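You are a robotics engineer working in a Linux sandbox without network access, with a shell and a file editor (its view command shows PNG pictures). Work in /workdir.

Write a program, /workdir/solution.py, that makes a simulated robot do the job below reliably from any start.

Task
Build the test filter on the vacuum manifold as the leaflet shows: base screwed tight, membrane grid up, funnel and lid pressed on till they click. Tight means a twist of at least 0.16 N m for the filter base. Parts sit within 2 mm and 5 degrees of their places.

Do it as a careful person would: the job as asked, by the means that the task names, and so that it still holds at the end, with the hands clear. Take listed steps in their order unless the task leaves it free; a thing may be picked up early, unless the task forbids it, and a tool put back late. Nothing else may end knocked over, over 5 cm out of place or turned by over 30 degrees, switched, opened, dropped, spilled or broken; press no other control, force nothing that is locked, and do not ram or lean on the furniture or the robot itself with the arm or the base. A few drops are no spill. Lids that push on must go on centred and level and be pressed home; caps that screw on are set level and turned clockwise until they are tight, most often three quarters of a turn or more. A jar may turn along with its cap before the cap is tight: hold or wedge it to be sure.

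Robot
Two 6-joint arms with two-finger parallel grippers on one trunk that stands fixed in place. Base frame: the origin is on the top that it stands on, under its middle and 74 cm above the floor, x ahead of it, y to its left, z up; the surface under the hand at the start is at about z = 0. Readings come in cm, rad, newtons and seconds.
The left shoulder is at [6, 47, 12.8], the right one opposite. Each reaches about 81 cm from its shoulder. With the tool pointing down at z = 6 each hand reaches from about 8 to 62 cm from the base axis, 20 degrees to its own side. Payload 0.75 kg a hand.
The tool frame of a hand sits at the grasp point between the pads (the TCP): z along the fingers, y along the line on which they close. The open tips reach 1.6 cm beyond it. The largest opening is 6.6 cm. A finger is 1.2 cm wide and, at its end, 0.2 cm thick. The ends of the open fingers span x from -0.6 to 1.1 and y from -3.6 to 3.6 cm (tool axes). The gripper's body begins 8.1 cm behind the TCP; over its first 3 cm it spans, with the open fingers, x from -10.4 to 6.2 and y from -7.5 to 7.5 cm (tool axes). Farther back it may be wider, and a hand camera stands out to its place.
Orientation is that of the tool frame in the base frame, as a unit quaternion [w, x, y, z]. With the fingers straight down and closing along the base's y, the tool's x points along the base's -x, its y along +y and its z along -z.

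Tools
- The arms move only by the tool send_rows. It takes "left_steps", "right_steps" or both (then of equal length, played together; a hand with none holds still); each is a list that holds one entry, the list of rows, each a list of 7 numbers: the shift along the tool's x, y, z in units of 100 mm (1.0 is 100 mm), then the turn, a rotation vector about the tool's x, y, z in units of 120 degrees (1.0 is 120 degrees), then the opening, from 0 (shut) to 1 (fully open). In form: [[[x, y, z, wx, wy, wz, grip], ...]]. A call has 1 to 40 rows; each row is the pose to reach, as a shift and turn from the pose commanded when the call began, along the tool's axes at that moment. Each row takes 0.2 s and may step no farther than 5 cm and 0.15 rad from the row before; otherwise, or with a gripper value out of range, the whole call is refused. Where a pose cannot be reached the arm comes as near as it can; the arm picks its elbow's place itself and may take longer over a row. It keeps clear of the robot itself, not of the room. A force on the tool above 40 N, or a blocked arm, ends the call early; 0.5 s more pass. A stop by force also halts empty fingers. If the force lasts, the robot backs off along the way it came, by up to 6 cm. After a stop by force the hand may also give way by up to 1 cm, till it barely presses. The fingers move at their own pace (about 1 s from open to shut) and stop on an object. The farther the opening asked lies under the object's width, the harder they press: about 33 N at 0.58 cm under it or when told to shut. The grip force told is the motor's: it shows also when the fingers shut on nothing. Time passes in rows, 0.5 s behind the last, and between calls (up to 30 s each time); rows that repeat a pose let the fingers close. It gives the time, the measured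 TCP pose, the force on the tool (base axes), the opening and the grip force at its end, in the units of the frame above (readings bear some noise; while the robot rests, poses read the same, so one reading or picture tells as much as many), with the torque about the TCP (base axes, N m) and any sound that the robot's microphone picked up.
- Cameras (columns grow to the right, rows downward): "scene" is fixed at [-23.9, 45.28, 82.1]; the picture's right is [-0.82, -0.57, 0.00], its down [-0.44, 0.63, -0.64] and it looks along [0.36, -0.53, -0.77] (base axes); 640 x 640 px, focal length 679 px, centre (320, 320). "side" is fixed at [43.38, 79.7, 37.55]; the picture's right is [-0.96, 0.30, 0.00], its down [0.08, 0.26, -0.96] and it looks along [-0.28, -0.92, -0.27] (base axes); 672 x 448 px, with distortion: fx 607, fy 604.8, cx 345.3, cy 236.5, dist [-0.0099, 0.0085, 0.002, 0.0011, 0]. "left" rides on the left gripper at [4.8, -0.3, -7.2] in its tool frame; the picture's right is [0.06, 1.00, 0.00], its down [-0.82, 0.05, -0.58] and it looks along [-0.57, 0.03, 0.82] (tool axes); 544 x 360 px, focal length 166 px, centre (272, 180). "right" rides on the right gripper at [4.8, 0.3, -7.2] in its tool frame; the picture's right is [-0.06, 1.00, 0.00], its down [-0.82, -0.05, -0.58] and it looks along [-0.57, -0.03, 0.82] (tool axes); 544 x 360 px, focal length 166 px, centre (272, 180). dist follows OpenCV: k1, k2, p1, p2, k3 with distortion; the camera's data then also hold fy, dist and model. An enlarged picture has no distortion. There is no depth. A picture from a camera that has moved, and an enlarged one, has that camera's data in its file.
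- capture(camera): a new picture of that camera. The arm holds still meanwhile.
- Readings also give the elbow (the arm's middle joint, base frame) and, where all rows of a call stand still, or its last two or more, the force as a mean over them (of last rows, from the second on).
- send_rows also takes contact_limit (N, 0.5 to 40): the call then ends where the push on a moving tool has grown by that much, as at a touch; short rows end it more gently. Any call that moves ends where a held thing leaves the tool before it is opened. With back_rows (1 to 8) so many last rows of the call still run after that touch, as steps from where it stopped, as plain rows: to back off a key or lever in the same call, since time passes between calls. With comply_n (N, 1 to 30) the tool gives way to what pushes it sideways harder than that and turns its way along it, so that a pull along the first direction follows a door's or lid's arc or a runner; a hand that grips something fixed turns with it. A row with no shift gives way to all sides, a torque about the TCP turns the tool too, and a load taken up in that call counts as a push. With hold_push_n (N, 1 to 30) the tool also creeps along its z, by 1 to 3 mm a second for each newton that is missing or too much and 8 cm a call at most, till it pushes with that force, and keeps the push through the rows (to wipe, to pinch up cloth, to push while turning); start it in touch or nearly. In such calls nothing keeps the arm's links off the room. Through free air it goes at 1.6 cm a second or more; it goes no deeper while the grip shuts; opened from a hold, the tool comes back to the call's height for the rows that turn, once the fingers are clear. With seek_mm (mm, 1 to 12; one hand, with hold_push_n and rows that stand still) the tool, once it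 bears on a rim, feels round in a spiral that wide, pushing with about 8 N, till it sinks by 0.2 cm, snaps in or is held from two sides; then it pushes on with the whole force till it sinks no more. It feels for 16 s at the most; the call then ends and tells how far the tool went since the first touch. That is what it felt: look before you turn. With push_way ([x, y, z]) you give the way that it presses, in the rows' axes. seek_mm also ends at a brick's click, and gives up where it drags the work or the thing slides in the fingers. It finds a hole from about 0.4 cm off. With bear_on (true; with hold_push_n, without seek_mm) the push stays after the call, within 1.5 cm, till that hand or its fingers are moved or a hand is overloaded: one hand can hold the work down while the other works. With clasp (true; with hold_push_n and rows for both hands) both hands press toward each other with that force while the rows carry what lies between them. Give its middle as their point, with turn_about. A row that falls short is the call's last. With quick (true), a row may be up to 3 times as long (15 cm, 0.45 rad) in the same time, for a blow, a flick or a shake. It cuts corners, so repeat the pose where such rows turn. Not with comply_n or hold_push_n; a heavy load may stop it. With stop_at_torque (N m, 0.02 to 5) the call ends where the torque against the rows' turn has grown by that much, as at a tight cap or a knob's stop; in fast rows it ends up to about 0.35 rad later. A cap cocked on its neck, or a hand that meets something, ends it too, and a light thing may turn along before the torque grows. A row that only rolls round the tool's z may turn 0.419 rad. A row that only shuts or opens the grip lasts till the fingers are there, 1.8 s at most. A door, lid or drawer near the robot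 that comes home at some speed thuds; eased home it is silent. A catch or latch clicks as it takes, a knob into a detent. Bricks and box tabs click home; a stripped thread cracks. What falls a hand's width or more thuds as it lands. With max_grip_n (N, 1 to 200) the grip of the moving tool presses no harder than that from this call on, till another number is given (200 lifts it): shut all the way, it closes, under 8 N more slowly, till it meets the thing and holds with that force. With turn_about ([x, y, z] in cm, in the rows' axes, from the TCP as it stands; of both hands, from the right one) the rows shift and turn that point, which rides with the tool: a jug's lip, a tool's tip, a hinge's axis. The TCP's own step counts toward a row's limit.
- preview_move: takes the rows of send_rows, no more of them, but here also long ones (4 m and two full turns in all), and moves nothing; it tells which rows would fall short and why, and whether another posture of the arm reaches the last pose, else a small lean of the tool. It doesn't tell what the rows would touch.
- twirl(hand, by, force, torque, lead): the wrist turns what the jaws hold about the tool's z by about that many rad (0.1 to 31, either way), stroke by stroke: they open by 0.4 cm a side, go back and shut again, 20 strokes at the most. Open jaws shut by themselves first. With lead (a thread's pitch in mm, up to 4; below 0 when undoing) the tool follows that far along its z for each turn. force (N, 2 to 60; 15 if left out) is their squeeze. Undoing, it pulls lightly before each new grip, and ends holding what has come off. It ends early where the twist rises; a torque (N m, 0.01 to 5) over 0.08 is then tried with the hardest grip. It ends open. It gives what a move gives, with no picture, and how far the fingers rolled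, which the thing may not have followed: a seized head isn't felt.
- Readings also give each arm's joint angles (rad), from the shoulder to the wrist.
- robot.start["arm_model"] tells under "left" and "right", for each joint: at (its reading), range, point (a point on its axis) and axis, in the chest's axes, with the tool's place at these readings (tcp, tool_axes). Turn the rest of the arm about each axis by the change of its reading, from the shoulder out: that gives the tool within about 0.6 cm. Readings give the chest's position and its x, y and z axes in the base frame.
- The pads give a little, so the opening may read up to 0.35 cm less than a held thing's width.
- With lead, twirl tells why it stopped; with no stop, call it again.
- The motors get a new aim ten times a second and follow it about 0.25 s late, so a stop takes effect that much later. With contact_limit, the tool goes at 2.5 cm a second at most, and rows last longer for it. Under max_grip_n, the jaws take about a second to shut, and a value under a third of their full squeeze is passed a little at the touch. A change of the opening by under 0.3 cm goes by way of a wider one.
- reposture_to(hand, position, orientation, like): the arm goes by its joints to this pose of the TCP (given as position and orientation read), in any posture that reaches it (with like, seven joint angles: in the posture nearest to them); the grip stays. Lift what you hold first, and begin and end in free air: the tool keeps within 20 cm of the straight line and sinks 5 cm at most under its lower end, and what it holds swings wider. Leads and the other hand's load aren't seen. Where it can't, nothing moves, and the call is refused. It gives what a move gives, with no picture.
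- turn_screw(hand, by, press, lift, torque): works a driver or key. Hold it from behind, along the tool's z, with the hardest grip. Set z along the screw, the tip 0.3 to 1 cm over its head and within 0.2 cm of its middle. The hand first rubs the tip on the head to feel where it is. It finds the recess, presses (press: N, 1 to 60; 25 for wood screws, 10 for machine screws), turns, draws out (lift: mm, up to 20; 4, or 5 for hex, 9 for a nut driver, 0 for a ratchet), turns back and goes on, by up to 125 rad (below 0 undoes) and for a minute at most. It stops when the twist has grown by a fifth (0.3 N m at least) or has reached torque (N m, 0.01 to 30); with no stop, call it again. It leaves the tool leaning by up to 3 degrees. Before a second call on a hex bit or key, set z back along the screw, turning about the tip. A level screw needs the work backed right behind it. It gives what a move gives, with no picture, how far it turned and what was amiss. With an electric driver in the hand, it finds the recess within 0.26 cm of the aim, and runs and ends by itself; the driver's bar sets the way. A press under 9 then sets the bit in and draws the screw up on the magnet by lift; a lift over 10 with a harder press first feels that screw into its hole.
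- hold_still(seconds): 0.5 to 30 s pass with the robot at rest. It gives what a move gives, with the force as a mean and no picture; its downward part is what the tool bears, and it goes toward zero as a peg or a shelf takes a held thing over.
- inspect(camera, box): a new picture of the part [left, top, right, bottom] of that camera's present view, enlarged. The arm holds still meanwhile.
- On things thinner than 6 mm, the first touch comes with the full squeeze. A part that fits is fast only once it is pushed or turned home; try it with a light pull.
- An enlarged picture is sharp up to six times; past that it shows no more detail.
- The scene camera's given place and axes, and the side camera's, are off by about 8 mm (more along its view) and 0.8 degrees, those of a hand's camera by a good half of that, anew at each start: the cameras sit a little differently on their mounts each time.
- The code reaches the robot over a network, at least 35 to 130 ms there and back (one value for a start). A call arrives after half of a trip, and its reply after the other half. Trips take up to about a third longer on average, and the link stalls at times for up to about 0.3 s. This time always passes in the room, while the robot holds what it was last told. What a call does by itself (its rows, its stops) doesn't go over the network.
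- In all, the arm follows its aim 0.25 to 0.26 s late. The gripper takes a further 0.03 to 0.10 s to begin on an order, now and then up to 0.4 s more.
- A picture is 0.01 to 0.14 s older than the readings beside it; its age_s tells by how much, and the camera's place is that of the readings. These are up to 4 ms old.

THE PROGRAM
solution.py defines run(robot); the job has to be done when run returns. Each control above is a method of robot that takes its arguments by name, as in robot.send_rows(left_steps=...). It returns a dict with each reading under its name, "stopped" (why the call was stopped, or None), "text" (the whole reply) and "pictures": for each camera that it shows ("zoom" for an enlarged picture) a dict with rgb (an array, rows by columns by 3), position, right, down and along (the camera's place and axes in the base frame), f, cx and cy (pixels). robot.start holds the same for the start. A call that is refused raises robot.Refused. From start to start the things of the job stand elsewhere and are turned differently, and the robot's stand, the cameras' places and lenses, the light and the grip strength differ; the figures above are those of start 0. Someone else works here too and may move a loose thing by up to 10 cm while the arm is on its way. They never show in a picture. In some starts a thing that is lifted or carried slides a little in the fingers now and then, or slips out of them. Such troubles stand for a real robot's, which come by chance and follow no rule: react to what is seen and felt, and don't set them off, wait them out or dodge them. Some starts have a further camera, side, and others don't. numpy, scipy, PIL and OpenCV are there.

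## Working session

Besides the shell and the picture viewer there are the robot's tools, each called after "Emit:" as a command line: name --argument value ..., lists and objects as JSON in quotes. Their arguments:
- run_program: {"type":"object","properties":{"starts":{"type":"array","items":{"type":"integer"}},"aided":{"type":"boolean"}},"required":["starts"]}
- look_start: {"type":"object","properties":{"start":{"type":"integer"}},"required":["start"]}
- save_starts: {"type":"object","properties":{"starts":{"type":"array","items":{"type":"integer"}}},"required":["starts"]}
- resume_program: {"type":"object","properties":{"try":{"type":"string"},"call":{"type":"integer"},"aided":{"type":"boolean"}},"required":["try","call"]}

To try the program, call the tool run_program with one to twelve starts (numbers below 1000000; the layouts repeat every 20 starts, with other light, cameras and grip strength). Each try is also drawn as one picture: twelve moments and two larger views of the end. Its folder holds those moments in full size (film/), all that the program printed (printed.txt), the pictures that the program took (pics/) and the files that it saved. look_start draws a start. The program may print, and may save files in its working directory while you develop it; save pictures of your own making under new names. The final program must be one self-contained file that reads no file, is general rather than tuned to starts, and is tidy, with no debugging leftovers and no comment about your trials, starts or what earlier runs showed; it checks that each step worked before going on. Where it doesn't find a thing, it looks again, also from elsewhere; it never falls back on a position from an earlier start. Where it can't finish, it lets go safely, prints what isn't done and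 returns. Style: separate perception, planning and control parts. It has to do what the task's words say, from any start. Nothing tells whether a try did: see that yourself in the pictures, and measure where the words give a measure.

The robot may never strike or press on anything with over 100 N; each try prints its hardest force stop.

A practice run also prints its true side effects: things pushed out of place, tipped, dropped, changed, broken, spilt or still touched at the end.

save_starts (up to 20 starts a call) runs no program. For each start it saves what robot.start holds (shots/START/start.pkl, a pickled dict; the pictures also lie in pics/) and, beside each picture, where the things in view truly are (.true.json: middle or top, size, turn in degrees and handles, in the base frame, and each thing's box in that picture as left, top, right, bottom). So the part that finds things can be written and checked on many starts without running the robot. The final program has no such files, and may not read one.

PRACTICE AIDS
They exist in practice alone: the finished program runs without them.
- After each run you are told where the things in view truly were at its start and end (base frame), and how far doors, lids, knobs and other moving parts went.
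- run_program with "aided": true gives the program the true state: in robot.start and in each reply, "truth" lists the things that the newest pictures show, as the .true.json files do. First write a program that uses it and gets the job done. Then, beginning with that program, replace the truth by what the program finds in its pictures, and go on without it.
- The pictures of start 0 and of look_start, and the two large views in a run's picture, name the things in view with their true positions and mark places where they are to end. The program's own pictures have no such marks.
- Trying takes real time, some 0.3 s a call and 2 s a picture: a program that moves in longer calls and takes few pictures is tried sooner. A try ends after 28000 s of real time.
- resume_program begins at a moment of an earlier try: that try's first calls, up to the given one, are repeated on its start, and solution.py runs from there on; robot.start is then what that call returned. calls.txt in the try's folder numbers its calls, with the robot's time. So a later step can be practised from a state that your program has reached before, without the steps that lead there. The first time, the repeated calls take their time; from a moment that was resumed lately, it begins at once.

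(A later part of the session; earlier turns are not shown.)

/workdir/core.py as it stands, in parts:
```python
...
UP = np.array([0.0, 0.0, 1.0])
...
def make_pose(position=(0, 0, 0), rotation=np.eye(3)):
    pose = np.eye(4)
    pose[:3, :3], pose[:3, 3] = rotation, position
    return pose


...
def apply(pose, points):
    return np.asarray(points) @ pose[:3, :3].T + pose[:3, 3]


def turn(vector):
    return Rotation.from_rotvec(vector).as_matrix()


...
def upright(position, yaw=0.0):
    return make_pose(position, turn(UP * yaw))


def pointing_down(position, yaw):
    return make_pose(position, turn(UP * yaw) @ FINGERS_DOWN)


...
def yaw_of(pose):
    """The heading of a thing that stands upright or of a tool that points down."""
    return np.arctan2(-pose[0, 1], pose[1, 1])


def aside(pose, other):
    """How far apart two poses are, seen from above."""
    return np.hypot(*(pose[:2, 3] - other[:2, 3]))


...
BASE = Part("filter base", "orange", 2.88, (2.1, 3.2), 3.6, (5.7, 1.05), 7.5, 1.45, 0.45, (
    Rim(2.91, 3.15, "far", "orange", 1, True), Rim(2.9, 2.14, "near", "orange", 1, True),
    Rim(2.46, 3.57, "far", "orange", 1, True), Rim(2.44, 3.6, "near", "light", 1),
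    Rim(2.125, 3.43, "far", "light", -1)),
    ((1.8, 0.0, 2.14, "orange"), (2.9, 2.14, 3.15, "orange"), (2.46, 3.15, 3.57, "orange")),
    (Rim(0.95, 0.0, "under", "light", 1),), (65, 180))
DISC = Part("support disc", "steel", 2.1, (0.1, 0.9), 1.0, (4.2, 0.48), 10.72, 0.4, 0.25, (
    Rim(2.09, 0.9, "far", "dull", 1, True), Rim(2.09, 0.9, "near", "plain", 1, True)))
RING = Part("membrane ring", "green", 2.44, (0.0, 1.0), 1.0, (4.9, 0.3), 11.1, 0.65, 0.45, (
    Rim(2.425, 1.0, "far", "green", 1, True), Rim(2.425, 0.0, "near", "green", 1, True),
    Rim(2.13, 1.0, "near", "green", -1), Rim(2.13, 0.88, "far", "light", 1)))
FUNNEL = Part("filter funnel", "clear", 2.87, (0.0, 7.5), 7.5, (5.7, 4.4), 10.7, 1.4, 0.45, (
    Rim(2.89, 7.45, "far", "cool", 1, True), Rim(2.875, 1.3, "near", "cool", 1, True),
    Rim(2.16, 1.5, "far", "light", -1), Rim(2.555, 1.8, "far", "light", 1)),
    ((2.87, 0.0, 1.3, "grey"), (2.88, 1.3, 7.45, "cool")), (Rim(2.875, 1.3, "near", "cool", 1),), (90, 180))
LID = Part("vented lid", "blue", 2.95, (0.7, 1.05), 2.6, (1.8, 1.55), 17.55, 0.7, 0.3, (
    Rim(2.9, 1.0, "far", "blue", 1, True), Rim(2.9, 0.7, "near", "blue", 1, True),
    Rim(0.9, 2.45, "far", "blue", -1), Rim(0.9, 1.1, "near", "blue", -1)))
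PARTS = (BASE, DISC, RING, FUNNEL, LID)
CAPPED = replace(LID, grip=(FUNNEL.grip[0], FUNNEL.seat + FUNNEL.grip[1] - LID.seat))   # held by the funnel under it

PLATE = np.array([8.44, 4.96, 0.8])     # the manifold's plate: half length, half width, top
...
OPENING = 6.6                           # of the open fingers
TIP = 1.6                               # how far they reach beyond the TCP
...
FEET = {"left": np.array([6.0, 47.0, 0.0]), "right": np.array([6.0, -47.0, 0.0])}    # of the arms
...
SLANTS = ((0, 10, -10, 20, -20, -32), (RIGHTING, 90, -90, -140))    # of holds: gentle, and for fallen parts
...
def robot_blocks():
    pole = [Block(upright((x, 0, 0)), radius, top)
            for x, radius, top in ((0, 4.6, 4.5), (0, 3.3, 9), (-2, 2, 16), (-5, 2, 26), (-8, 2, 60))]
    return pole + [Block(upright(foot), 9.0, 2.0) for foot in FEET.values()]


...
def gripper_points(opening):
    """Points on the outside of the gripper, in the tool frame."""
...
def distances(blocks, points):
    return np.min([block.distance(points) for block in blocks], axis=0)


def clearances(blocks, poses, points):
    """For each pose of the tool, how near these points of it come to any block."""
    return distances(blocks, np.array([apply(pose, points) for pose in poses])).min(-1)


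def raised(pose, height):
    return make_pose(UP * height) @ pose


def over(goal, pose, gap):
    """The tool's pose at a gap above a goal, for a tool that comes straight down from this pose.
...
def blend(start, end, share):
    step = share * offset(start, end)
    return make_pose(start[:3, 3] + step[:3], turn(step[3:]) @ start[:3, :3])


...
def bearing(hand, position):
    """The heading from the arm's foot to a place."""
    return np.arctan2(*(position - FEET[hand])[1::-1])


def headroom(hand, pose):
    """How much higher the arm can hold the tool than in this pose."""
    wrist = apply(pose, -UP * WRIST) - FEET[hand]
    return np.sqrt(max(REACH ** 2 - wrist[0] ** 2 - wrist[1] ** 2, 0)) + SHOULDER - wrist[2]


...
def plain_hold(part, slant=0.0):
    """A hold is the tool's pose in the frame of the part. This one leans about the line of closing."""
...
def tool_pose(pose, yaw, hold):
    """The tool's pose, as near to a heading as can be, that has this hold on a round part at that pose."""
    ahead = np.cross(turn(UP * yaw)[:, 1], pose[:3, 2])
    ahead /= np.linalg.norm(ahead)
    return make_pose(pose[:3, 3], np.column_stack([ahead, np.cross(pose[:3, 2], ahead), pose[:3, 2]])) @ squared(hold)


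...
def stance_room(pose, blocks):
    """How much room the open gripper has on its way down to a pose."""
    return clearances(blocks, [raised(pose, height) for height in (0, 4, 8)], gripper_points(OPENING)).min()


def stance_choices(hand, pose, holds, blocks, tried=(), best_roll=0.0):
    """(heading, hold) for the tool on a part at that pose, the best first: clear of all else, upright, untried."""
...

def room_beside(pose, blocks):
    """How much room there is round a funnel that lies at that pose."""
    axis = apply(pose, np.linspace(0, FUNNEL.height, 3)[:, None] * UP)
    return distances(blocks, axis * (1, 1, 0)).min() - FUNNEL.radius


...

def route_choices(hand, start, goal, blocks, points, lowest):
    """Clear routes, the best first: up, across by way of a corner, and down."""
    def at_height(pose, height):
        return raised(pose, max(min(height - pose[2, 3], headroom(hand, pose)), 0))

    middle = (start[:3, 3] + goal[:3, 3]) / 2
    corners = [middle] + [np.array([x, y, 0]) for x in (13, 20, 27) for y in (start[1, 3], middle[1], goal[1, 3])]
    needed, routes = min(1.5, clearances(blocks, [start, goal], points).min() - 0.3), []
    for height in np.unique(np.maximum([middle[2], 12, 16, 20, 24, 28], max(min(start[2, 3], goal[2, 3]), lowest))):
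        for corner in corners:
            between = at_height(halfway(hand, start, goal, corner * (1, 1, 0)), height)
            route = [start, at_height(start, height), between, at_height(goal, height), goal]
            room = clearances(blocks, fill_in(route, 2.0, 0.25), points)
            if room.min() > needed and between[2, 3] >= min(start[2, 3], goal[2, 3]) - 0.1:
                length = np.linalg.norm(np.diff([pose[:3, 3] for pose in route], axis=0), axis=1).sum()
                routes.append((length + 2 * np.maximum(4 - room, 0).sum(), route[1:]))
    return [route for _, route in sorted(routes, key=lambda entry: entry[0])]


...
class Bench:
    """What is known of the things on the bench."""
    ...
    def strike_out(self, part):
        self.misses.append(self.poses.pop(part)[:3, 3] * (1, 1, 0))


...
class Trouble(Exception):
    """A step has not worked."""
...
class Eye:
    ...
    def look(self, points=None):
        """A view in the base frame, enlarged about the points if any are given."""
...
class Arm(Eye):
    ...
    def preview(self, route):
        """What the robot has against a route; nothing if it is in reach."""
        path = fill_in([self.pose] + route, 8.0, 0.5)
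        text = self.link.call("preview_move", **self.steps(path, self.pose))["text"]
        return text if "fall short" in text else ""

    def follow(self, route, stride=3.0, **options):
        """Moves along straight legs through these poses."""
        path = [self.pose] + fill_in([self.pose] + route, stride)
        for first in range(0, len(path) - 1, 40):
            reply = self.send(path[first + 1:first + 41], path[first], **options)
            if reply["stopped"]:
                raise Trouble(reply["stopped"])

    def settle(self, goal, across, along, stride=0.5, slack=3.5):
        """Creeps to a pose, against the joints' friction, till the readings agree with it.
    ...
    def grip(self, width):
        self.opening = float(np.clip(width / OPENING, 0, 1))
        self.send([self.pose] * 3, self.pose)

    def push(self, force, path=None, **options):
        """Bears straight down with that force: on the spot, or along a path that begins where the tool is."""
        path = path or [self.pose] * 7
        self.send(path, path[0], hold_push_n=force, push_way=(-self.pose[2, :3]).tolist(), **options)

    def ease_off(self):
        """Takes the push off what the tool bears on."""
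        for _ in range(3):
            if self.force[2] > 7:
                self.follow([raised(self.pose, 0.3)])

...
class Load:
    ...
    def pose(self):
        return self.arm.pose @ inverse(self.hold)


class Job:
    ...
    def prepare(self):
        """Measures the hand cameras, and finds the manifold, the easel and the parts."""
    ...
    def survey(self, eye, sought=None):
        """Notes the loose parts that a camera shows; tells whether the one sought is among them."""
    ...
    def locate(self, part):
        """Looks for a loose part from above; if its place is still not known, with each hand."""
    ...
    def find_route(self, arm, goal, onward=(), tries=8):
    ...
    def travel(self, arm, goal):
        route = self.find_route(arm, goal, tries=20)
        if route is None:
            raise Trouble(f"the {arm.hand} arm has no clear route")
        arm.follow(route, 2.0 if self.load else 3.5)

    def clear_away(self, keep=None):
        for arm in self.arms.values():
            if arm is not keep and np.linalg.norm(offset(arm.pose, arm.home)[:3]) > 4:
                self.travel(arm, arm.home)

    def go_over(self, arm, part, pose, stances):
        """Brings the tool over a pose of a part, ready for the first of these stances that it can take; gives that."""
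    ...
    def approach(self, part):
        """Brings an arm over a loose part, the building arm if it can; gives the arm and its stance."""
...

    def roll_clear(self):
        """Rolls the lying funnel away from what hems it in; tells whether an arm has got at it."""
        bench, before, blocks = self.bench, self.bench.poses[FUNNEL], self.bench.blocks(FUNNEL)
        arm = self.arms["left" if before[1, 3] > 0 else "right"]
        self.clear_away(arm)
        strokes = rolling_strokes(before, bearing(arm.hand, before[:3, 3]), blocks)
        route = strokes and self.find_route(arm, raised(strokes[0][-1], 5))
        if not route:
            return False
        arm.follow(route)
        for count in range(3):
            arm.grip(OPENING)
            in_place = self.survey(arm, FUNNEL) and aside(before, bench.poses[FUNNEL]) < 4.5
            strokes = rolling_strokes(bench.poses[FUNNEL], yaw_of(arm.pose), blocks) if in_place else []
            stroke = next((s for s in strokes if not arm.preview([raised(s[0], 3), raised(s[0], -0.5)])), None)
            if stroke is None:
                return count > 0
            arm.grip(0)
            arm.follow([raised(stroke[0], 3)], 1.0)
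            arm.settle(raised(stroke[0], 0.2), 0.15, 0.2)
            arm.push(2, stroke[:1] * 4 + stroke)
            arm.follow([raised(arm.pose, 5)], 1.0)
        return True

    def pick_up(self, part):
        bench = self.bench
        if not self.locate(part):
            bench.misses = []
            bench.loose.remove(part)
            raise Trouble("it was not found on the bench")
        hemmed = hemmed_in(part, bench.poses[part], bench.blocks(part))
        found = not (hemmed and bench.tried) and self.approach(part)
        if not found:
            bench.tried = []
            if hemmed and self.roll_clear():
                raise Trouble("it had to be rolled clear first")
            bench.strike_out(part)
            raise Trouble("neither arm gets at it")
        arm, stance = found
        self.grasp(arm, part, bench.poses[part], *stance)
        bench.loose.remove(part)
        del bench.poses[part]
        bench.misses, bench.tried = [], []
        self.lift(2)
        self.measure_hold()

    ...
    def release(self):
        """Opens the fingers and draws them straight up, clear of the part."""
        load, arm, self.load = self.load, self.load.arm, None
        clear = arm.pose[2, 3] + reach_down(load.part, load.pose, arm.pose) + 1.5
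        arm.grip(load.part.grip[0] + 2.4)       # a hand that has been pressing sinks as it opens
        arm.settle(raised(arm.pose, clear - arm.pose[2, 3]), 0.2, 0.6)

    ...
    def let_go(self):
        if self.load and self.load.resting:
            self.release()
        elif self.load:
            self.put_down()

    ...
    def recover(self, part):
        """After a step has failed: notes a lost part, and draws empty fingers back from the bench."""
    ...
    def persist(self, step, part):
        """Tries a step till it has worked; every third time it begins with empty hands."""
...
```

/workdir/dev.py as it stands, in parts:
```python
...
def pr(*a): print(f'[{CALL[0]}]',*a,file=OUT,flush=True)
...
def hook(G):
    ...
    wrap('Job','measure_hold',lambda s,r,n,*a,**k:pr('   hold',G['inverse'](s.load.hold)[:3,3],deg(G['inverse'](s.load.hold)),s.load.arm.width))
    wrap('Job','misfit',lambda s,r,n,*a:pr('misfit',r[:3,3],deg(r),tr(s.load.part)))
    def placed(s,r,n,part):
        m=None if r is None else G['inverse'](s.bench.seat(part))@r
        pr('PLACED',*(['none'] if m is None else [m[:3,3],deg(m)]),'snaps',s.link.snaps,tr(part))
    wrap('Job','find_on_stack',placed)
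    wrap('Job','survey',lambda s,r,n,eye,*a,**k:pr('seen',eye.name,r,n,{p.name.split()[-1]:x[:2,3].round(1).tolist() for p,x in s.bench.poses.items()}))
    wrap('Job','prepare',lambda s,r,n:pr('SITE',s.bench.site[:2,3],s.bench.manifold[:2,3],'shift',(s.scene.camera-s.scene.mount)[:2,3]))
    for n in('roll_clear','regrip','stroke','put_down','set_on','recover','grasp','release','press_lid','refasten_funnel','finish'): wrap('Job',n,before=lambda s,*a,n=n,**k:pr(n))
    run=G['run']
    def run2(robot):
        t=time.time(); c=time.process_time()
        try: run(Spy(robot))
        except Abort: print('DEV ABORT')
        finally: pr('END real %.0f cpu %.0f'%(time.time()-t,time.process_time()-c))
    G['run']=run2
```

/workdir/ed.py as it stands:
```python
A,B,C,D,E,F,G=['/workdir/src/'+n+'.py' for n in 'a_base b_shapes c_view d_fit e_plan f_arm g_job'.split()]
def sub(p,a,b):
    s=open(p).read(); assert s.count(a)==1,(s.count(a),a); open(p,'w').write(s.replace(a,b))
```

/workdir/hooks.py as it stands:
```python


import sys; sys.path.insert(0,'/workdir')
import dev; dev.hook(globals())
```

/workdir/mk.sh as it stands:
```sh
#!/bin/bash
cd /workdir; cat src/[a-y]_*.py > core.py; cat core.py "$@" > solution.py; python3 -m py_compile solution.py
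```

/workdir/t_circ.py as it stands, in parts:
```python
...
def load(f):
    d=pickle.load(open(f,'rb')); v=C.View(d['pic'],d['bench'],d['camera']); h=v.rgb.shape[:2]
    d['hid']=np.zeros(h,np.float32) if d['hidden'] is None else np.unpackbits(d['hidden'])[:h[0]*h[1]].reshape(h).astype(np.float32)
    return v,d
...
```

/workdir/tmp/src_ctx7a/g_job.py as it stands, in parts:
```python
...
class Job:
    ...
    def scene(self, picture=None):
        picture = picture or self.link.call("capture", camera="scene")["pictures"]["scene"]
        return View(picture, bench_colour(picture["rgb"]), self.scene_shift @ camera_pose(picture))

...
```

```bash
cd /workdir && cp final_v4.py solution.py; cat runs/058_start355/map.txt | cut -f2,4,6- 
```

```text
0	-90	0	early!	early!	early!	early!	early!	early!	early!	early!
0	-90	20	early!	early!	early!	early!	early!	early!	early!	early!
0	-90	32	early!	early!	early!	early!	early!	early!	early!	early!
0	-90	42	early!	early!	early!	early!	early!	early!	early!	early!
0	-60	0	early!	early!	early!	early!	early!	early!	early!	early!
0	-60	20	early!	early!	early!	early!	early!	early!	early!	early!
0	-60	32	early!	early!	early!	early!	early!	early!	early!	early!
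0	-60	42	early!	early!	early!	early!	early!	early!	early!	early!
0	-30	0	early!	early!	early!	early!	early!	early!	early!	early!
0	-30	20	early!	early!	early!	early!	early!	early!	early!	early!
0	-30	32	early!	early!	early!	early!	early!	early!	early!	early!
0	-30	42	early!	early!	early!	early!	early!	early!	early!	early!
0	0	0	9.0	10.0	10.5	10.0	12.5	10.0	10.5	10.0
0	0	20	4.5	8.0	9.0	8.0	6.5	8.0	9.0	8.0
0	0	32	early!	early!	early!	early!	early!	early!	early!	early!
0	0	42	early!	early!	early!	early!	early!	early!	early!	early!
0	30	0	9.0	10.0	11.0	10.0	12.5	10.0	11.0	9.5
0	30	20	5.0	8.0	early!	8.0	7.0	8.0	9.0	8.0
0	30	32	4.0	7.5	early!	7.0	3.5	7.0	8.0	7.5
0	30	42	3.5	7.0	early!	6.5	free	6.5	7.5	7.0
0	60	0	9.0	10.0	11.0	10.0	13.0	10.0	11.0	10.0
0	60	20	5.0	early!	9.0	8.0	7.5	8.0	9.0	8.0
0	60	32	4.0	early!	early!	7.0	4.0	7.0	8.0	7.5
0	60	42	3.5	7.0	early!	6.5	free	6.5	8.0	7.0
0	90	0	9.0	10.0	11.0	10.0	early	10.0	11.0	10.0
0	90	20	4.5	8.0	9.0	8.0	8.0	8.0	9.0	8.0
0	90	32	4.0	7.5	8.0	7.0	5.0	7.0	8.0	early!
0	90	42	3.5	7.0	7.5	6.5	free	early!	early!	early!
0	120	0	9.0	10.0	11.0	10.0	early	10.0	11.0	11.0!
0	120	20	5.0	8.0	9.0	8.0	9.0	8.0	9.0	8.0
0	120	32	4.0	7.5	8.5	7.0	6.0	7.0	early!	7.5
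0	120	42	free	7.0	8.0	6.5	free	6.5	early!	7.0
1	-90	0	early!	early!	early!	early!	early!	early!	early!	early!
1	-90	20	early!	early!	early!	early!	early!	early!	early!	early!
1	-90	32	early!	early!	early!	early!	early!	early!	early!	early!
1	-90	42	early!	early!	early!	early!	early!	early!	early!	early!
1	-60	0	early!	early!	early!	early!	early!	early!	early!	early!
1	-60	20	early!	early!	early!	early!	early!	early!	early!	early!
1	-60	32	early!	early!	early!	early!	early!	early!	early!	early!
1	-60	42	early!	early!	early!	early!	early!	early!	early!	early!
1	-30	0	early!	early!	early!	early!	early!	early!	early!	early!
1	-30	20	early!	early!	early!	early!	early!	early!	early!	early!
1	-30	32	early!	early!	early!	early!	early!	early!	early!	early!
1	-30	42	early!	early!	early!	early!	early!	early!	early!	early!
1	0	0	9.0	10.0	10.5	10.0	12.5	10.0	10.5	10.0
1	0	20	4.5	8.0	9.0	8.0	6.5	8.0	9.0	8.0
1	0	32	early!	early!	early!	early!	early!	early!	early!	early!
1	0	42	early!	early!	early!	early!	early!	early!	early!	early!
1	30	0	9.0	10.0	11.0	10.0	12.5	10.0	11.0	9.5
1	30	20	5.0	8.0	early!	8.0	7.0	8.0	9.0	8.0
1	30	32	4.0	7.5	early!	7.0	3.5	7.0	8.0	7.5
1	30	42	3.5	7.0	early!	6.5	free	6.5	7.5	7.0
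1	60	0	9.0	10.0	11.0	10.0	13.0	10.0	11.0	10.0
1	60	20	5.0	early!	9.0	8.0	7.5	8.0	9.0	8.0
1	60	32	4.0	early!	early!	7.0	4.0	7.0	8.0	7.5
1	60	42	3.5	7.0	early!	6.5	free	6.5	8.0	7.0
1	90	0	9.0	10.0	11.0	10.0	early	10.0	11.0	10.0
1	90	20	4.5	8.0	9.0	8.0	8.0	8.0	9.0	8.0
1	90	32	4.0	7.5	8.0	7.0	5.0	7.0	8.0	early!
1	90	42	3.5	7.0	7.5	6.5	free	early!	early!	early!
1	120	0	9.0	10.0	11.0	10.0	early	10.0	11.0	11.0!
1	120	20	5.0	8.0	9.0	8.0	9.0	8.0	9.0	8.0
1	120	32	4.0	7.5	8.5	7.0	6.0	7.0	early!	7.5
1	120	42	free	7.0	8.0	6.5	free	6.5	early!	7.0
```

```bash
cd /workdir && grep -a SITE runs/057_start355/log.txt; cat > t_pole.py <<'EOF'
import runpy, numpy as np, sys
G=runpy.run_path('core.py'); globals().update(G)
np.set_printoptions(precision=2,suppress=True,linewidth=170)
def table(hand,pos,site,part=RING,slants=(10,20,26,32,38,-10,-20,-26,-32,-38,-44,-50)):
    b=Bench(); b.site=upright((*site,0),np.pi/2); b.loose=list(PARTS[PARTS.index(part):])
    blocks=b.blocks(part); pose=upright((*pos,0)); ahead=bearing(hand,pose[:3,3]); body=gripper_points(OPENING)[20:]
    rad=np.degrees(np.arctan2(pos[1],pos[0]))
    print(hand,pos,'radial',round(rad))
    for s in slants:
        row=[]
        for roll in np.arange(-165,166,15):
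            tool=tool_pose(pose,ahead+np.radians(roll),plain_hold(part,np.radians(s)))
            ldir=np.degrees(np.arctan2(-tool[1,2],-tool[0,2])); rel=(ldir-rad+180)%360-180
            if abs(rel)<50:
                row.append('%4d: r%.1f/%.1f z%.1f'%(rel,stance_room(tool,robot_blocks()),stance_room(tool,blocks[7:]),apply(tool,body)[:,2].min()))
        print('%4d'%s,*row,sep=' |')
table('right',(3.86,-2.93),(16.9,-4.3)); table('left',(5.83,-3.53),(16.9,-4.3))
EOF
python3 t_pole.py
```

```text
[28] SITE [16.88 -4.21] [16.55 -3.08] shift [-0.32  1.39]
right (3.86, -2.93) radial -37
  10 | -35: r-1.4/1.6 z9.1 | -20: r-0.8/1.5 z9.1 |  -5: r-0.3/2.5 z9.1 |   9: r-0.2/-0.8 z9.1 |  24: r-0.8/-1.6 z9.1 |  39: r-1.7/-1.7 z9.1
  20 | -35: r-1.4/1.6 z7.8 | -20: r-0.5/0.5 z7.8 |  -5: r0.4/0.6 z7.8 |   9: r0.1/-0.3 z7.8 |  24: r-0.8/-1.8 z7.8 |  39: r-1.7/-2.2 z7.8
  26 | -35: r-1.4/1.6 z6.4 | -20: r-0.5/-0.3 z6.4 |  -5: r0.4/-0.3 z6.4 |   9: r0.1/0.1 z6.4 |  24: r-0.8/-1.3 z6.4 |  39: r-1.7/-1.6 z6.4
  32 | -35: r-1.4/1.5 z4.7 | -20: r-0.4/-0.2 z4.7 |  -5: r0.4/-1.2 z4.7 |   9: r0.2/-0.9 z4.7 |  24: r-0.8/-0.9 z4.7 |  39: r-1.7/-1.1 z4.7
  38 | -35: r-1.4/1.5 z2.8 | -20: r-0.4/-0.3 z2.8 |  -5: r0.5/-2.2 z2.8 |   9: r0.2/-1.3 z2.8 |  24: r-0.7/-0.8 z2.8 |  39: r-1.7/-1.1 z2.8
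 -10 | -35: r-1.0/1.6 z7.3 | -20: r-0.3/1.5 z7.3 |  -5: r-0.7/2.7 z7.3 |   9: r-1.5/1.6 z7.3 |  24: r-1.2/1.9 z7.3 |  39: r-1.3/1.7 z7.3
 -20 | -35: r-1.0/1.6 z6.0 | -20: r-1.0/0.5 z6.0 |  -5: r-1.0/0.6 z6.0 |   9: r-1.0/0.1 z6.0 |  24: r-1.0/0.2 z6.0 |  39: r-1.3/-0.0 z6.0
 -26 | -35: r-1.0/1.6 z5.1 | -20: r-0.5/-0.3 z5.1 |  -5: r0.1/-0.3 z5.1 |   9: r0.2/-0.4 z5.1 |  24: r-0.4/-0.7 z5.1 |  39: r-1.4/-0.9 z5.1
 -32 | -35: r-1.0/1.5 z4.2 | -20: r-0.1/-0.2 z4.2 |  -5: r0.7/-1.2 z4.2 |   9: r0.4/-0.7 z4.2 |  24: r-0.4/-1.3 z4.2 |  39: r-1.4/-1.7 z4.2
 -38 | -35: r-1.0/1.5 z3.2 | -20: r-0.1/-0.3 z3.2 |  -5: r0.7/-2.2 z3.2 |   9: r0.4/-1.3 z3.2 |  24: r-0.4/-1.8 z3.2 |  39: r-1.3/-2.3 z3.2
 -44 | -35: r-1.0/1.5 z2.3 | -20: r-0.1/-0.2 z2.3 |  -5: r0.7/-2.1 z2.3 |   9: r0.5/-2.2 z2.3 |  24: r-0.4/-1.9 z2.3 |  39: r-1.3/-2.5 z2.3
 -50 | -35: r-1.0/1.4 z1.3 | -20: r-0.1/-0.1 z1.3 |  -5: r0.7/-2.2 z1.3 |   9: r0.5/-2.7 z1.3 |  24: r-0.4/-1.8 z1.3 |  39: r-1.3/-2.3 z1.3
left (5.83, -3.53) radial -31
  10 | -43: r-0.5/0.2 z9.1 | -28: r0.2/-0.7 z9.1 | -13: r0.4/0.8 z9.1 |   1: r0.4/0.3 z9.1 |  16: r0.4/-1.6 z9.1 |  31: r0.1/-1.7 z9.1 |  46: r-0.7/-1.0 z9.1
  20 | -43: r-0.4/0.0 z7.8 | -28: r0.5/-1.3 z7.8 | -13: r1.3/-0.7 z7.8 |   1: r1.3/-0.5 z7.8 |  16: r1.2/-1.2 z7.8 |  31: r0.4/-0.9 z7.8 |  46: r-0.5/-1.3 z7.8
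  26 | -43: r-0.4/0.1 z6.4 | -28: r0.5/-1.2 z6.4 | -13: r1.5/-1.5 z6.4 |   1: r2.1/-0.6 z6.4 |  16: r1.3/-2.0 z6.4 |  31: r0.4/-1.6 z6.4 |  46: r-0.5/-1.8 z6.4
  32 | -43: r-0.3/0.2 z4.7 | -28: r0.5/-0.9 z4.7 | -13: r1.5/-2.2 z4.7 |   1: r2.3/-1.2 z4.7 |  16: r1.3/-2.5 z4.7 |  31: r0.4/-2.1 z4.7 |  46: r-0.5/-1.9 z4.7
  38 | -43: r-0.3/0.0 z2.8 | -28: r0.6/-1.2 z2.8 | -13: r1.5/-2.7 z2.8 |   1: r2.3/-2.2 z2.8 |  16: r1.4/-2.6 z2.8 |  31: r0.4/-2.3 z2.8 |  46: r-0.4/-1.9 z2.8
 -10 | -43: r-0.1/0.2 z7.3 | -28: r0.9/-0.7 z7.3 | -13: r-1.4/0.8 z7.3 |   1: r-1.6/0.0 z7.3 |  16: r-1.4/0.0 z7.3 |  31: r-1.0/0.0 z7.3 |  46: r-0.3/0.0 z7.3
 -20 | -43: r-0.0/0.0 z6.0 | -28: r0.7/-1.3 z6.0 | -13: r0.2/-0.7 z6.0 |   1: r0.5/-0.6 z6.0 |  16: r0.8/-1.5 z6.0 |  31: r0.2/-1.5 z6.0 |  46: r-0.1/-1.5 z6.0
 -26 | -43: r-0.0/0.1 z5.1 | -28: r0.9/-1.2 z5.1 | -13: r1.7/-1.5 z5.1 |   1: r2.2/-0.4 z5.1 |  16: r1.7/-2.6 z5.1 |  31: r0.8/-2.3 z5.1 |  46: r-0.1/-1.8 z5.1
 -32 | -43: r-0.0/0.2 z4.2 | -28: r0.9/-0.9 z4.2 | -13: r1.8/-2.2 z4.2 |   1: r2.6/-1.2 z4.2 |  16: r1.7/-2.0 z4.2 |  31: r0.8/-2.0 z4.2 |  46: r-0.1/-1.5 z4.2
 -38 | -43: r-0.0/0.0 z3.2 | -28: r0.9/-1.2 z3.2 | -13: r1.8/-2.7 z3.2 |   1: r2.6/-2.2 z3.2 |  16: r1.7/-2.2 z3.2 |  31: r0.8/-2.1 z3.2 |  46: r-0.1/-1.9 z3.2
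 -44 | -43: r-0.0/-0.1 z2.3 | -28: r0.9/-1.2 z2.3 | -13: r1.8/-2.6 z2.3 |   1: r2.6/-1.8 z2.3 |  16: r1.7/-2.4 z2.3 |  31: r0.8/-2.2 z2.3 |  46: r-0.1/-1.8 z2.3
 -50 | -43: r0.0/-0.2 z1.3 | -28: r0.9/-1.1 z1.3 | -13: r1.8/-2.2 z1.3 |   1: r2.6/-2.2 z1.3 |  16: r1.7/-2.2 z1.3 |  31: r0.8/-1.9 z1.3 |  46: r-0.1/-1.9 z1.3
```

```bash
cd /workdir && cat > t_pole.py <<'EOF'
import runpy, numpy as np, sys
G=runpy.run_path('core.py'); globals().update(G)
from multiprocessing import Pool
def cell(a):
    k,site,x,y=a; part=PARTS[k]
    b=Bench(); b.site=upright((*site,0),np.pi/2); b.loose=list(PARTS[k:]); blocks=b.blocks(part); pose=upright((x,y,0))
    p=np.array([[x,y,0.]])
    if np.hypot(x,y)<5.4: return '#'
    if distances(blocks[7:],p)[0]<part.radius+0.5: return 'M'
    for hand in FEET:
        for s in stance_choices(hand,pose,[plain_hold(part,np.radians(s)) for s in SLANTS[0]],blocks):
            if headroom(hand,tool_pose(pose,*s))>3: return '.'
    return 'X'
if __name__=='__main__':
  xs=np.arange(13,-4.1,-1.0); ys=np.arange(12,-12.1,-1.0)
  with Pool(8) as P:
    for site in((18,-5),(12,-5)):
        maps=[np.array(P.map(cell,[(k,site,x,y) for x in xs for y in ys])).reshape(len(xs),-1) for k in range(5)]
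        print(site,[p.name for p in PARTS])
        for i,x in enumerate(xs): print('%3d'%x,*[''.join(m[i]) for m in maps],sep='  ')
EOF
nproc; time python3 t_pole.py
```

```text
2
real	0m0.498s
user	0m0.502s
sys	0m0.079s
```

```bash
cd /workdir && sed -i "s/^G=runpy.run_path('core.py'); globals().update(G)/from core import */; s/Pool(8)/Pool(2)/" t_pole.py && time python3 t_pole.py
```

```text
(18, -5) ['filter base', 'support disc', 'membrane ring', 'filter funnel', 'vented lid']
 13  ......MMMMMMMMMMMMMMMMMMM  ......MMMMMMMMMMMMMMMMMMM  ......MMMMMMMMMMMMMMMMMMM  ......MMMMMMMMMMMMMMMMMMM  ......MMMMMMMMMMMMMMMMMMM
 12  ......MMMMMMMMMMMMMMMMMMM  .......MMMMMMMMMMMMMMMMMM  ......MMMMMMMMMMMMMMMMMMM  ......MMMMMMMMMMMMMMMMMMM  ......MMMMMMMMMMMMMMMMMMM
 11  ......MMMMMMMMMMMMMMMMMMM  .......MMMMMMMMMMMMMMMMMM  .......MMMMMMMMMMMMMMMMMM  ......MMMMMMMMMMMMMMMMMMM  ......MMMMMMMMMMMMMMMMMMM
 10  ........MMMMMMMMMMMMMMMMM  .........................  .........................  ........MMMMMMMMMMMMMMMMM  .......MMMMMMMMMMMMMMMMMM
  9  .........................  .........................  .........................  .........................  .........................
  8  .........................  .........................  .........................  .........................  .........................
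  7  .........................  .........................  .........................  .........................  .........................
  6  .........................  .............XX..........  .............XX..........  .........................  .............XX..........
  5  ..........#####..........  ..........#####..........  ..........#####..........  ..........#####..........  ..........#####..........
  4  .........#######.........  .........#######.........  .........#######.........  .........#######.........  .........#######.........
  3  ........#########........  ........#########........  ........#########........  ........#########........  ........#########........
  2  .......###########.......  .......###########.......  .......###########.......  .......###########.......  .......###########.......
  1  .......###########.......  .......###########.......  .......###########.......  .......###########.......  .......###########.......
  0  .......###########.......  .......###########.......  .......###########.......  .......###########.......  .......###########.......
 -1  .......###########.......  .......###########.......  .......###########.......  .......###########.......  .......###########.......
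 -2  .......###########.......  .......###########.......  .......###########.......  .......###########.......  .......###########.......
 -3  .......X#########X.......  .......X#########X.......  .......X#########X.......  .......X#########X.......  .......X#########X.......
 -4  .......XX#######XX.......  .......XX#######XX.......  .......XX#######XX.......  .......XX#######XX.......  .......XX#######XX.......
(12, -5) ['filter base', 'support disc', 'membrane ring', 'filter funnel', 'vented lid']
 13  ....MMMMMMMMMMMMMMMMMMMMM  .....MMMMMMMMMMMMMMMMMMMM  ....MMMMMMMMMMMMMMMMMMMMM  ....MMMMMMMMMMMMMMMMMMMMM  ....MMMMMMMMMMMMMMMMMMMMM
 12  ....MMMMMMMMMMMMMMMMMMMMM  .....MMMMMMMMMMMMMMMMMMMM  ....MMMMMMMMMMMMMMMMMMMMM  ....MMMMMMMMMMMMMMMMMMMMM  ....MMMMMMMMMMMMMMMMMMMMM
 11  ....MMMMMMMMMMMMMMMMMMMMM  .....MMMMMMMMMMMMMMMMMMMM  ....MMMMMMMMMMMMMMMMMMMMM  ....MMMMMMMMMMMMMMMMMMMMM  ....MMMMMMMMMMMMMMMMMMMMM
 10  ....MMMMMMMMMMMMMMMMMMMMM  .....MMMMMMMMMMMMMMMMMMMM  .....MMMMMMMMMMMMMMMMMMMM  ....MMMMMMMMMMMMMMMMMMMMM  ....MMMMMMMMMMMMMMMMMMMMM
  9  .....MMMMMMMMMMMMMMMMMMMM  ......MMMMMMMMMMMMMMMMMMM  .....MMMMMMMMMMMMMMMMMMMM  .....MMMMMMMMMMMMMMMMMMMM  .....MMMMMMMMMMMMMMMMMMMM
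  8  ......MMMMMMMMMMMMMMMMMMM  ......MMMMMMMMMMMMMMMMMMM  ......MMMMMMMMMMMMMMMMMMM  ......MMMMMMMMMMMMMMMMMMM  ......MMMMMMMMMMMMMMMMMMM
  7  ......MMMMMMMMMMMMMMMMMMM  ......MMMMMMMMMMMMMMMMMMM  ......MMMMMMMMMMMMMMMMMMM  ......MMMMMMMMMMMMMMMMMMM  ......MMMMMMMMMMMMMMMMMMM
  6  ......MMMMMMMMMMMMMMMMMMM  .......MMMMMMMMMMMMMMMMMM  ......MMMMMMMMMMMMMMMMMMM  ......MMMMMMMMMMMMMMMMMMM  ......MMMMMMMMMMMMMMMMMMM
  5  ......MMMM#####MMMMMMMMMM  .......MMM#####MMMMMMMMMM  .......MMM#####MMMMMMMMMM  ......MMMM#####MMMMMMMMMM  ......MMMM#####MMMMMMMMMM
  4  ........M#######MMMMMMMMM  .........#######XXXX.....  .........#######XXXXX....  ........M#######MMMMMMMMM  .......MM#######MMMMMMMMM
  3  ........#########........  ........#########X.......  ........#########XX......  ........#########........  ........#########XX......
  2  .......###########.......  .......###########.......  .......###########.......  .......###########.......  .......###########.......
  1  .......###########.......  .......###########.......  .......###########.......  .......###########.......  .......###########.......
  0  .......###########.......  .......###########.......  .......###########.......  .......###########.......  .......###########.......
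 -1  .......###########.......  .......###########.......  .......###########.......  .......###########.......  .......###########.......
 -2  .......###########.......  .......###########.......  .......###########.......  .......###########.......  .......###########.......
 -3  .......X#########X.......  .......X#########X.......  .......X#########X.......  .......X#########X.......  .......X#########X.......
 -4  .......XX#######XX.......  .......XX#######XX.......  .......XX#######XX.......  .......XX#######XX.......  .......XX#######XX.......
real	1m31.327s
user	2m51.909s
sys	0m0.132s
```

```bash
cd /workdir && cat exp13.py; echo -------; cat exp12.py | head -60
```

```text
import sys; sys.path.insert(0,"/workdir")
import dev
class _R:
    def __init__(s,r):
        s._r=r; s.Refused=r.Refused; st=dict(r.hold_still(seconds=0.5)); st['pictures']={}
        for c in('left','right','scene'): st['pictures'][c]=r.capture(camera=c)['pictures'][c]
        s.start=st
    def __getattr__(s,n): return getattr(s._r,n)
def _resume(robot,site,easel,built):
    job=Job(_R(robot)); b=job.bench
    b.site=upright((*site[:2],0),site[2]); b.manifold=b.site; b.built=list(built); b.loose=[p for p in PARTS if p not in built]
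    b.easel=easel_blocks(upright((*easel[:2],0),easel[2])); job.builder=job.arms['left' if site[1]>0 else 'right']
    for arm in job.arms.values():
        arm.follow([raised(arm.pose,3)]); arm.follow([arm.home]); dev.pr('calib',arm.calibrate())
    return job
def _run(robot):
    job=_resume(robot,(18,-5,0),(43.6,-18.9,0),PARTS[:3])
    job.survey(job.scene)
    job.persist(job.take,FUNNEL); print('taken')
def run(robot):
    try: _run(robot)
    except Exception as e: print('CRASH',repr(e)); import traceback; traceback.print_exc(file=dev.OUT)
-------

import sys; sys.path.insert(0,"/workdir")
import dev
def _topple(job,rng):
    part=FUNNEL
    for k in range(3):
        job.persist(job.take, part); arm=job.load.arm
        spots=[s for s in grid((14,-28),(30,28),1.0).reshape(-1,3) if spare_reach(arm.hand, part, s) > 10]
        spots.sort(key=lambda s:-distances(job.bench.blocks(part), s)); spot=spots[rng.integers(8)]
        p=pointing_down(spot + UP * 9.5, bearing(arm.hand, spot)+np.pi/2*rng.choice([-1,1])); job.travel(arm, raised(p,3))
        arm.follow([p @ make_pose(rotation=turn((0, -0.95, 0)))]); arm.follow([raised(arm.pose,-2.5)])
        arm.grip(OPENING); arm.follow([raised(arm.pose,6)]); arm.follow([raised(p,10)]); job.recover(part)
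        for j in range(3):
            try:
                if not job.load: job.pick_up(part)
                break
            except Trouble as t: print('(toppled)',t); job.recover(part)
        if job.load and lean(job.load.hold)>0.7: return
    raise Trouble('harness')
def _lay(job, kind, rng):
    b=job.bench; _topple(job,rng)
    arm=job.load.arm; blocks=b.blocks(FUNNEL)+[Block(upright(f),11.0,2.0) for f in FEET.values()]; side=np.sign(FEET[arm.hand][1]); n=0
    for trial in range(300):
        if kind=='foot': a=-side*rng.uniform(0.3,1.5); c=FEET[arm.hand]; r0=20
        elif kind=='pole': a=side*rng.uniform(0,1.5); c=np.zeros(3); r0=12
        else: a=rng.uniform(-np.pi,np.pi); c=b.site[:3,3]*(1,1,0); r0=rng.uniform(11,15)
        d=np.array([np.cos(a),np.sin(a),0]); spot=c+r0*d
        pose=upright(spot,a+rng.uniform(-.3,.3)+rng.choice([-1,1])*np.pi/2)@lying(FUNNEL,np.pi/2)
        if room_beside(pose,blocks)<1.5 or spot[0]<2 or distances(blocks,spot+4.5*d)<2 or spare_reach(arm.hand,FUNNEL,spot+5*d)<4: continue
        run=next(s for s in np.arange(0,30,.2) if room_beside(make_pose(-s*d)@pose,blocks)<0)
        if run<2 or run>8: continue
        tool=upright((0,0,0),a)@make_pose(rotation=turn((0,0.2,0)))@pointing_down(UP*TIP,np.pi*(np.cos(a-bearing(arm.hand,spot))<0))
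        p0,p1=make_pose(spot+4.8*d+UP*2.4)@tool,make_pose(spot+(3.6-run)*d+UP*2.4)@tool
        if clearances(blocks,[p0,p1],gripper_points(0.5)).min()<0.8: continue
        stances=stance_choices(arm.hand,pose,[job.load.hold],blocks)[:2]
        if not stances: continue
        n+=1
        if n>8: break
        if not job.find_route(arm,raised(p0,12),[p0,p1],2): continue
        st=job.go_over(arm,FUNNEL,pose,stances)
        if st:
            down=tool_pose(pose,*st); dev.pr('LAY',kind,spot,run)
            arm.settle(raised(down,1.2),.3,.3,.8); arm.settle(raised(down,-1.5),.3,.1,.3,1.1); arm.ease_off()
            b.loose.append(FUNNEL); b.poses[FUNNEL]=job.load.pose; job.release(); arm.follow([raised(arm.pose,3)])
            job.travel(arm,raised(p0,7)); arm.grip(0); arm.follow([p0],1.0)
            try: arm.follow([p1],0.25,contact_limit=18)
            except Trouble: pass
            arm.follow([make_pose(d*1+UP*8)@arm.pose],1.0)
            arm.grip(OPENING); job.clear_away(); del b.poses[FUNNEL]; job.scene.look()
            return True
    job.put_down(); return None
_roll=Job.roll_clear; ROLLS=[0]
def _r(self):
    ROLLS[0]+=1; return _roll(self)
Job.roll_clear=_r
def _run(robot):
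    """practice only: roll the funnel against an obstacle, then get a level hold again"""
    job = Job(robot); job.prepare(); rng = np.random.default_rng(int(abs(robot.start['pictures']['scene']['position'][0])*100))
    for part in PARTS[:3]:
        job.persist(job.install,part); job.bench.built.append(part); job.bench.stops=[]
```

```bash
cd /workdir && python3 - <<'EOF'
from ed import *
s=open(E).read()
a=s.index('def room_beside('); b=s.index('def route_choices(')
new='''def room_beside(part, pose, blocks):
    """How much room there is round a part, seen from above."""
    axis = apply(pose, np.linspace(0, part.height, 3)[:, None] * UP)
    return distances(blocks, axis * (1, 1, 0)).min() - part.radius


def rolls(part, pose):
    return part is FUNNEL and abs(pose[2, 2]) < 0.3


def hemmed_in(part, pose, blocks):
    """Whether a part lies so close to something that it is better moved away before it is gripped."""
    return room_beside(part, pose, blocks) < (5 if rolls(part, pose) else 1)


def stroking_tool(heading, yaw):
    """The tool's pose in a frame at its fingertips that has this heading: leaning ahead, and headed about as yaw."""
    return make_pose(rotation=turn((0, 0.4, 0))) @ pointing_down(UP * TIP, np.pi * (np.cos(heading - yaw) < 0))


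def rolling_strokes(pose, yaw, blocks):
    """Paths on which the fingertips ride on the lying funnel and roll it, the longest first."""
    across = np.cross(UP, pose[:3, 2])
    ahead = max((across, -across), key=lambda way: room_beside(FUNNEL, make_pose(5 * way) @ pose, blocks))
    heading = np.arctan2(ahead[1], ahead[0])
    middle, tool = upright(apply(pose, UP * FUNNEL.height / 2), heading), stroking_tool(heading, yaw)
    return [[middle @ make_pose(FUNNEL.radius * np.array([angle - first + np.sin(angle), 0, np.cos(angle)])) @ tool
             for angle in np.linspace(first, 0.5, 12)] for first in (-0.5, -0.3, -0.1, 0.1)]


def drawing_strokes(part, pose, yaw, blocks):
    """Paths on which the fingertips bear on the edge of a flat part and draw it along, the best first."""
    edge, choices = make_pose((part.radius - 0.7, 0, part.band[1] + 0.2)), []
    for heading in np.radians(np.arange(0, 360, 15)):
        track = [upright(pose[:3, 3], heading) @ make_pose((way, 0, 0)) for way in np.linspace(0, 6, 16)]
        room = [room_beside(part, place, blocks) for place in track]
        if min(room) > min(room[0], 0.5) - 0.1 and track[-1][0, 3] > 0:
            stroke = [place @ edge @ stroking_tool(heading, yaw) for place in track]
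            merit = min(room[-1], 3) + min(clearances(blocks, stroke, gripper_points(OPENING)).min(), 3)
            choices.append((merit - abs(np.sin(heading - yaw)), stroke))
    return [stroke for _, stroke in sorted(choices, key=lambda choice: -choice[0])]


def clearing_strokes(part, pose, yaw, blocks):
    """Paths for the shut fingertips that move a part toward more room; none for a part that would tip over."""
    if rolls(part, pose):
        strokes = rolling_strokes(pose, yaw, blocks)
    else:
        strokes = drawing_strokes(part, pose, yaw, blocks) if part in FLAT else []
    return [stroke for stroke in strokes if clearances(blocks, stroke, gripper_points(OPENING)).min() > 0.3]


'''
open(E,'w').write(s[:a]+new+s[b:])
sub(B,'PARTS = (BASE, DISC, RING, FUNNEL, LID)\n','PARTS = (BASE, DISC, RING, FUNNEL, LID)\nFLAT = (DISC, RING, LID)\n')
s=open(G).read()
a=s.index('    def roll_clear('); b=s.index('        arm, stance = found\n')
new='''    def move_clear(self, part):
        """Rolls or draws a part away from what hems it in; tells whether an arm has got at it."""
        bench, before, blocks = self.bench, self.bench.poses[part], self.bench.blocks(part)
        arm = self.arms["left" if before[1, 3] > 0 else "right"]
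        strokes = clearing_strokes(part, before, bearing(arm.hand, before[:3, 3]), blocks)
        if strokes:
            self.clear_away(arm)
        route = next(filter(None, (self.find_route(arm, raised(stroke[-1], 5), tries=3) for stroke in strokes)), None)
        if route is None:
            return False
        arm.follow(route)
        for count in range(3):
            arm.grip(OPENING)
            in_place = self.survey(arm, part) and aside(before, bench.poses[part]) < 4.5
            pose = bench.poses[part]
            strokes = clearing_strokes(part, pose, yaw_of(arm.pose), blocks) if in_place else []
            stroke = next((s for s in strokes if not arm.preview([raised(s[0], 3), raised(s[0], -0.5)])), None)
            if stroke is None:
                return count > 0
            arm.follow([raised(stroke[0], 3)], 1.0)
            start = make_pose(arm.track(part, pose)[:3, 3] - pose[:3, 3]) @ stroke[0]
            arm.grip(0)
            arm.settle(raised(start, 0.2), 0.12, 0.2)
            arm.push(2, stroke[:1] * 4 + stroke)
            arm.follow([raised(arm.pose, 5)], 1.0)
        return True

    def pick_up(self, part):
        bench = self.bench
        if not self.locate(part):
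            bench.misses = []
            bench.loose.remove(part)
            raise Trouble("it was not found on the bench")
        if bench.tried and hemmed_in(part, bench.poses[part], bench.blocks(part)):
            self.move_clear(part)
        found = self.approach(part) or self.move_clear(part) and self.approach(part)
        if not found:
            bench.tried = []
            bench.strike_out(part)
            raise Trouble("neither arm gets at it")
'''
open(G,'w').write(s[:a]+new+s[b:])
EOF
sed -i "s/'roll_clear'/'move_clear'/" dev.py; sed -n 60,100p exp12.py; awk 'length>120 {print FILENAME": "FNR": "length}' src/*.py
cat > exp16.py <<'EOF'

import sys; sys.path.insert(0,"/workdir")
import dev
def _true(job,part):
    job.scene.look(); return np.array([*dev.TRUTH[part.name.split()[-1]]['centre'][:2],0.])
def _stage(job,part,rng):
    """practice only: shove a flat part up to the pole's foot"""
    b=job.bench; job.persist(job.take,part); arm=job.load.arm; blocks=b.blocks(part); side=np.sign(FEET[arm.hand][1]); n=0
    for trial in range(200):
        a=side*rng.uniform(0.1,1.5); target=turn(UP*a)@(part.radius+rng.uniform(3.4,4.2),0,0)
        if distances(blocks[7:],target)<part.radius+0.2: continue
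        strokes=clearing_strokes(part,upright(target),bearing(arm.hand,target),blocks)
        if not strokes: continue
        s=strokes[0]; d=(s[-1][:3,3]-s[0][:3,3])/6; spot=target+6.5*d
        stances=stance_choices(arm.hand,upright(spot),[job.load.hold],blocks)[:3]
        if not stances or room_beside(part,upright(spot),blocks)<0.8: continue
        n+=1
        if n>6: break
        st=job.go_over(arm,part,upright(spot),stances)
        if not st: continue
        down=tool_pose(upright(spot),*st)
        arm.settle(raised(down,1.2),.3,.3,.8); arm.settle(raised(down,-1.5),.3,.1,.3,1.1); arm.ease_off()
        b.loose.append(part); b.poses[part]=job.load.pose; job.release(); arm.follow([raised(arm.pose,3)])
        job.travel(arm,raised(make_pose(2*d)@s[-1],5)); job.survey(arm,part); seen=b.poses[part][:3,3]
        true=np.array([*dev.TRUTH[part.name.split()[-1]]['centre'][:2],0.]); way=target-true; run=np.linalg.norm(way); d=-way/run
        h=np.arctan2(d[1],d[0]); tool=upright((0,0,0),h)@stroking_tool(h,yaw_of(arm.pose))
        behind=np.sqrt(part.radius**2-1.2**2)+0.2
        p0=make_pose(seen+(behind+1.2)*d+UP*0.55)@tool; p1=make_pose(-(run+1.2)*d)@p0
        dev.pr('STAGE',target,'true',true,'seen',seen,'run',run)
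        arm.grip(2.4); arm.follow([raised(p0,3)],1.0); arm.settle(p0,0.15,0.12)
        try:
            for k in np.linspace(0,1,8)[1:]: arm.settle(blend(p0,p1,k),0.2,0.15)
        except Trouble as t: dev.pr('stage trouble',t)
        arm.follow([make_pose(d*1.5)@arm.pose],0.5); arm.follow([make_pose(d*1+UP*7)@arm.pose],1.0)
        arm.grip(OPENING); arm.look(); job.clear_away(); del b.poses[part]
        return _true(job,part)
    return None
_mc=Job.move_clear; MOVES=[0]
def _m(self,part):
    MOVES[0]+=1; return _mc(self,part)
Job.move_clear=_m
def _run(robot):
    job = Job(robot); job.prepare(); rng = np.random.default_rng(int(abs(robot.start['pictures']['scene']['position'][0])*100))
    for part in PARTS:
        if part in FLAT:
            for k in range(2 if part is RING else 1):
                try: where=_stage(job,part,rng)
                except Trouble as t: print('(staging)',t); job.recover(part); continue
                if where is None: print('(not staged)'); continue
                MOVES[0]=0; job.bench.tried=[np.eye(4)]*(k==0 and rng.random()<0.75); c=dev.CALL[0]; dev.pr('STAGED',where); t=len(job.bench.tried)
                job.persist(job.take,part); print('>>',part.name,where[:2].round(1),'r %.1f'%np.linalg.norm(where),'tried',t,'moves',MOVES[0],'calls',dev.CALL[0]-c)
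        if part is LID: job.let_go(); break
        job.persist(job.install,part); job.bench.built.append(part); job.bench.stops=[]
def run(robot):
    try: _run(robot)
    except Exception as e: print('CRASH',repr(e)); import traceback; traceback.print_exc(file=dev.OUT)
EOF
./mk.sh exp16.py hooks.py
```

```text
        job.persist(job.install,part); job.bench.built.append(part); job.bench.stops=[]
    for kind in ('foot', rng.choice(['pole','manifold']), 'foot'):
        try:
            got=_lay(job,kind,rng); fell=dev.tr(FUNNEL); c=dev.CALL[0]; ROLLS[0]=0
            if got is None: print('not laid',kind); continue
        except Trouble as t:
            print('HARNESS',kind,t); job.recover(FUNNEL); continue
        try:
            job.persist(job.take, FUNNEL)
            print('retaken',kind,fell,'rolls',ROLLS[0],'calls',dev.CALL[0]-c); job.bench.stops=[]
        except Trouble as t:
            print('FAILED',kind,fell,t,dev.tr(FUNNEL)); break
    job.finish()

def run(robot):
    try: _run(robot)
    except Exception as e: print('CRASH',repr(e)); import traceback; traceback.print_exc(file=dev.OUT)
```

Emit:
run_program --starts '[355,347]' --aided true

```text
start 355: the program ran to its end; ended at 1030 s after 1165 calls; force stops 0; side effects: none; picture: runs/059_start355/film.png
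truly, at the start (base frame, cm): support disc middle [19.9, 12.5, 0.5], turned 85.0 degrees; membrane ring middle [9.0, -8.5, 0.5], turned -27.0 degrees; filter base middle [17.2, -22.2, 1.8], turned 120.0 degrees; filter funnel middle [0.4, 29.7, 3.8], turned -39.0 degrees; vented lid middle [8.9, 12.8, 1.3], turned -94.0 degrees; leaflet middle [43.3, 7.0, 13.3], turned -79.0 degrees
truly, at the end (base frame, cm): support disc middle [0.2, -6.1, 0.5], turned 96.0 degrees; membrane ring middle [9.0, -8.5, 0.5], turned -27.0 degrees; filter base middle [18.0, -5.0, 9.3], turned 52.0 degrees; filter funnel middle [0.4, 29.7, 3.8], turned -39.0 degrees; vented lid middle [8.9, 12.8, 1.3], turned -94.0 degrees
support disc: neither arm gets at it
support disc: it is not where it was seen
support disc: it was not found on the bench
support disc: neither arm gets at it
support disc: neither arm gets at it
support disc: it is not where it was seen
support disc: it was not found on the bench
support disc: neither arm gets at it
support disc: it is not where it was seen
CRASH Trouble('the support disc could not be fitted')

start 347: the program ran to its end; ended at 1465 s after 1345 calls; force stops 0; side effects: none; picture: runs/059_start347/film.png
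truly, at the start (base frame, cm): support disc middle [15.5, -33.2, 0.5], turned 70.0 degrees; membrane ring middle [30.1, 22.3, 0.5], turned 76.0 degrees; filter base middle [20.6, 4.8, 1.8], turned 36.0 degrees; filter funnel middle [28.2, -21.6, 3.8], turned -65.0 degrees; vented lid middle [30.2, -8.8, 1.3], turned 12.0 degrees
truly, at the end (base frame, cm): support disc middle [12.0, 4.9, 11.2], turned 169.0 degrees; membrane ring middle [3.5, 5.0, 0.5], turned 60.0 degrees; filter base middle [12.0, 5.0, 9.3], turned 105.0 degrees; filter funnel middle [28.2, -21.6, 3.8], turned -65.0 degrees; vented lid middle [30.2, -8.8, 1.3], turned 12.0 degrees
filter base: it is not seen clearly
(staging) stopped in row 12 (left hand): the held thing left the tool; the commanded pose is now the measured one
membrane ring: neither arm gets at it
>> membrane ring [2.8 5. ] r 5.7 tried 1 moves 2 calls 170
membrane ring: neither arm gets at it
membrane ring: neither arm gets at it
membrane ring: it was not found on the bench
membrane ring: neither arm gets at it
membrane ring: neither arm gets at it
membrane ring: it was not found on the bench
membrane ring: neither arm gets at it
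membrane ring: neither arm gets at it
membrane ring: it was not found on the bench
CRASH Trouble('the membrane ring could not be fitted')
```

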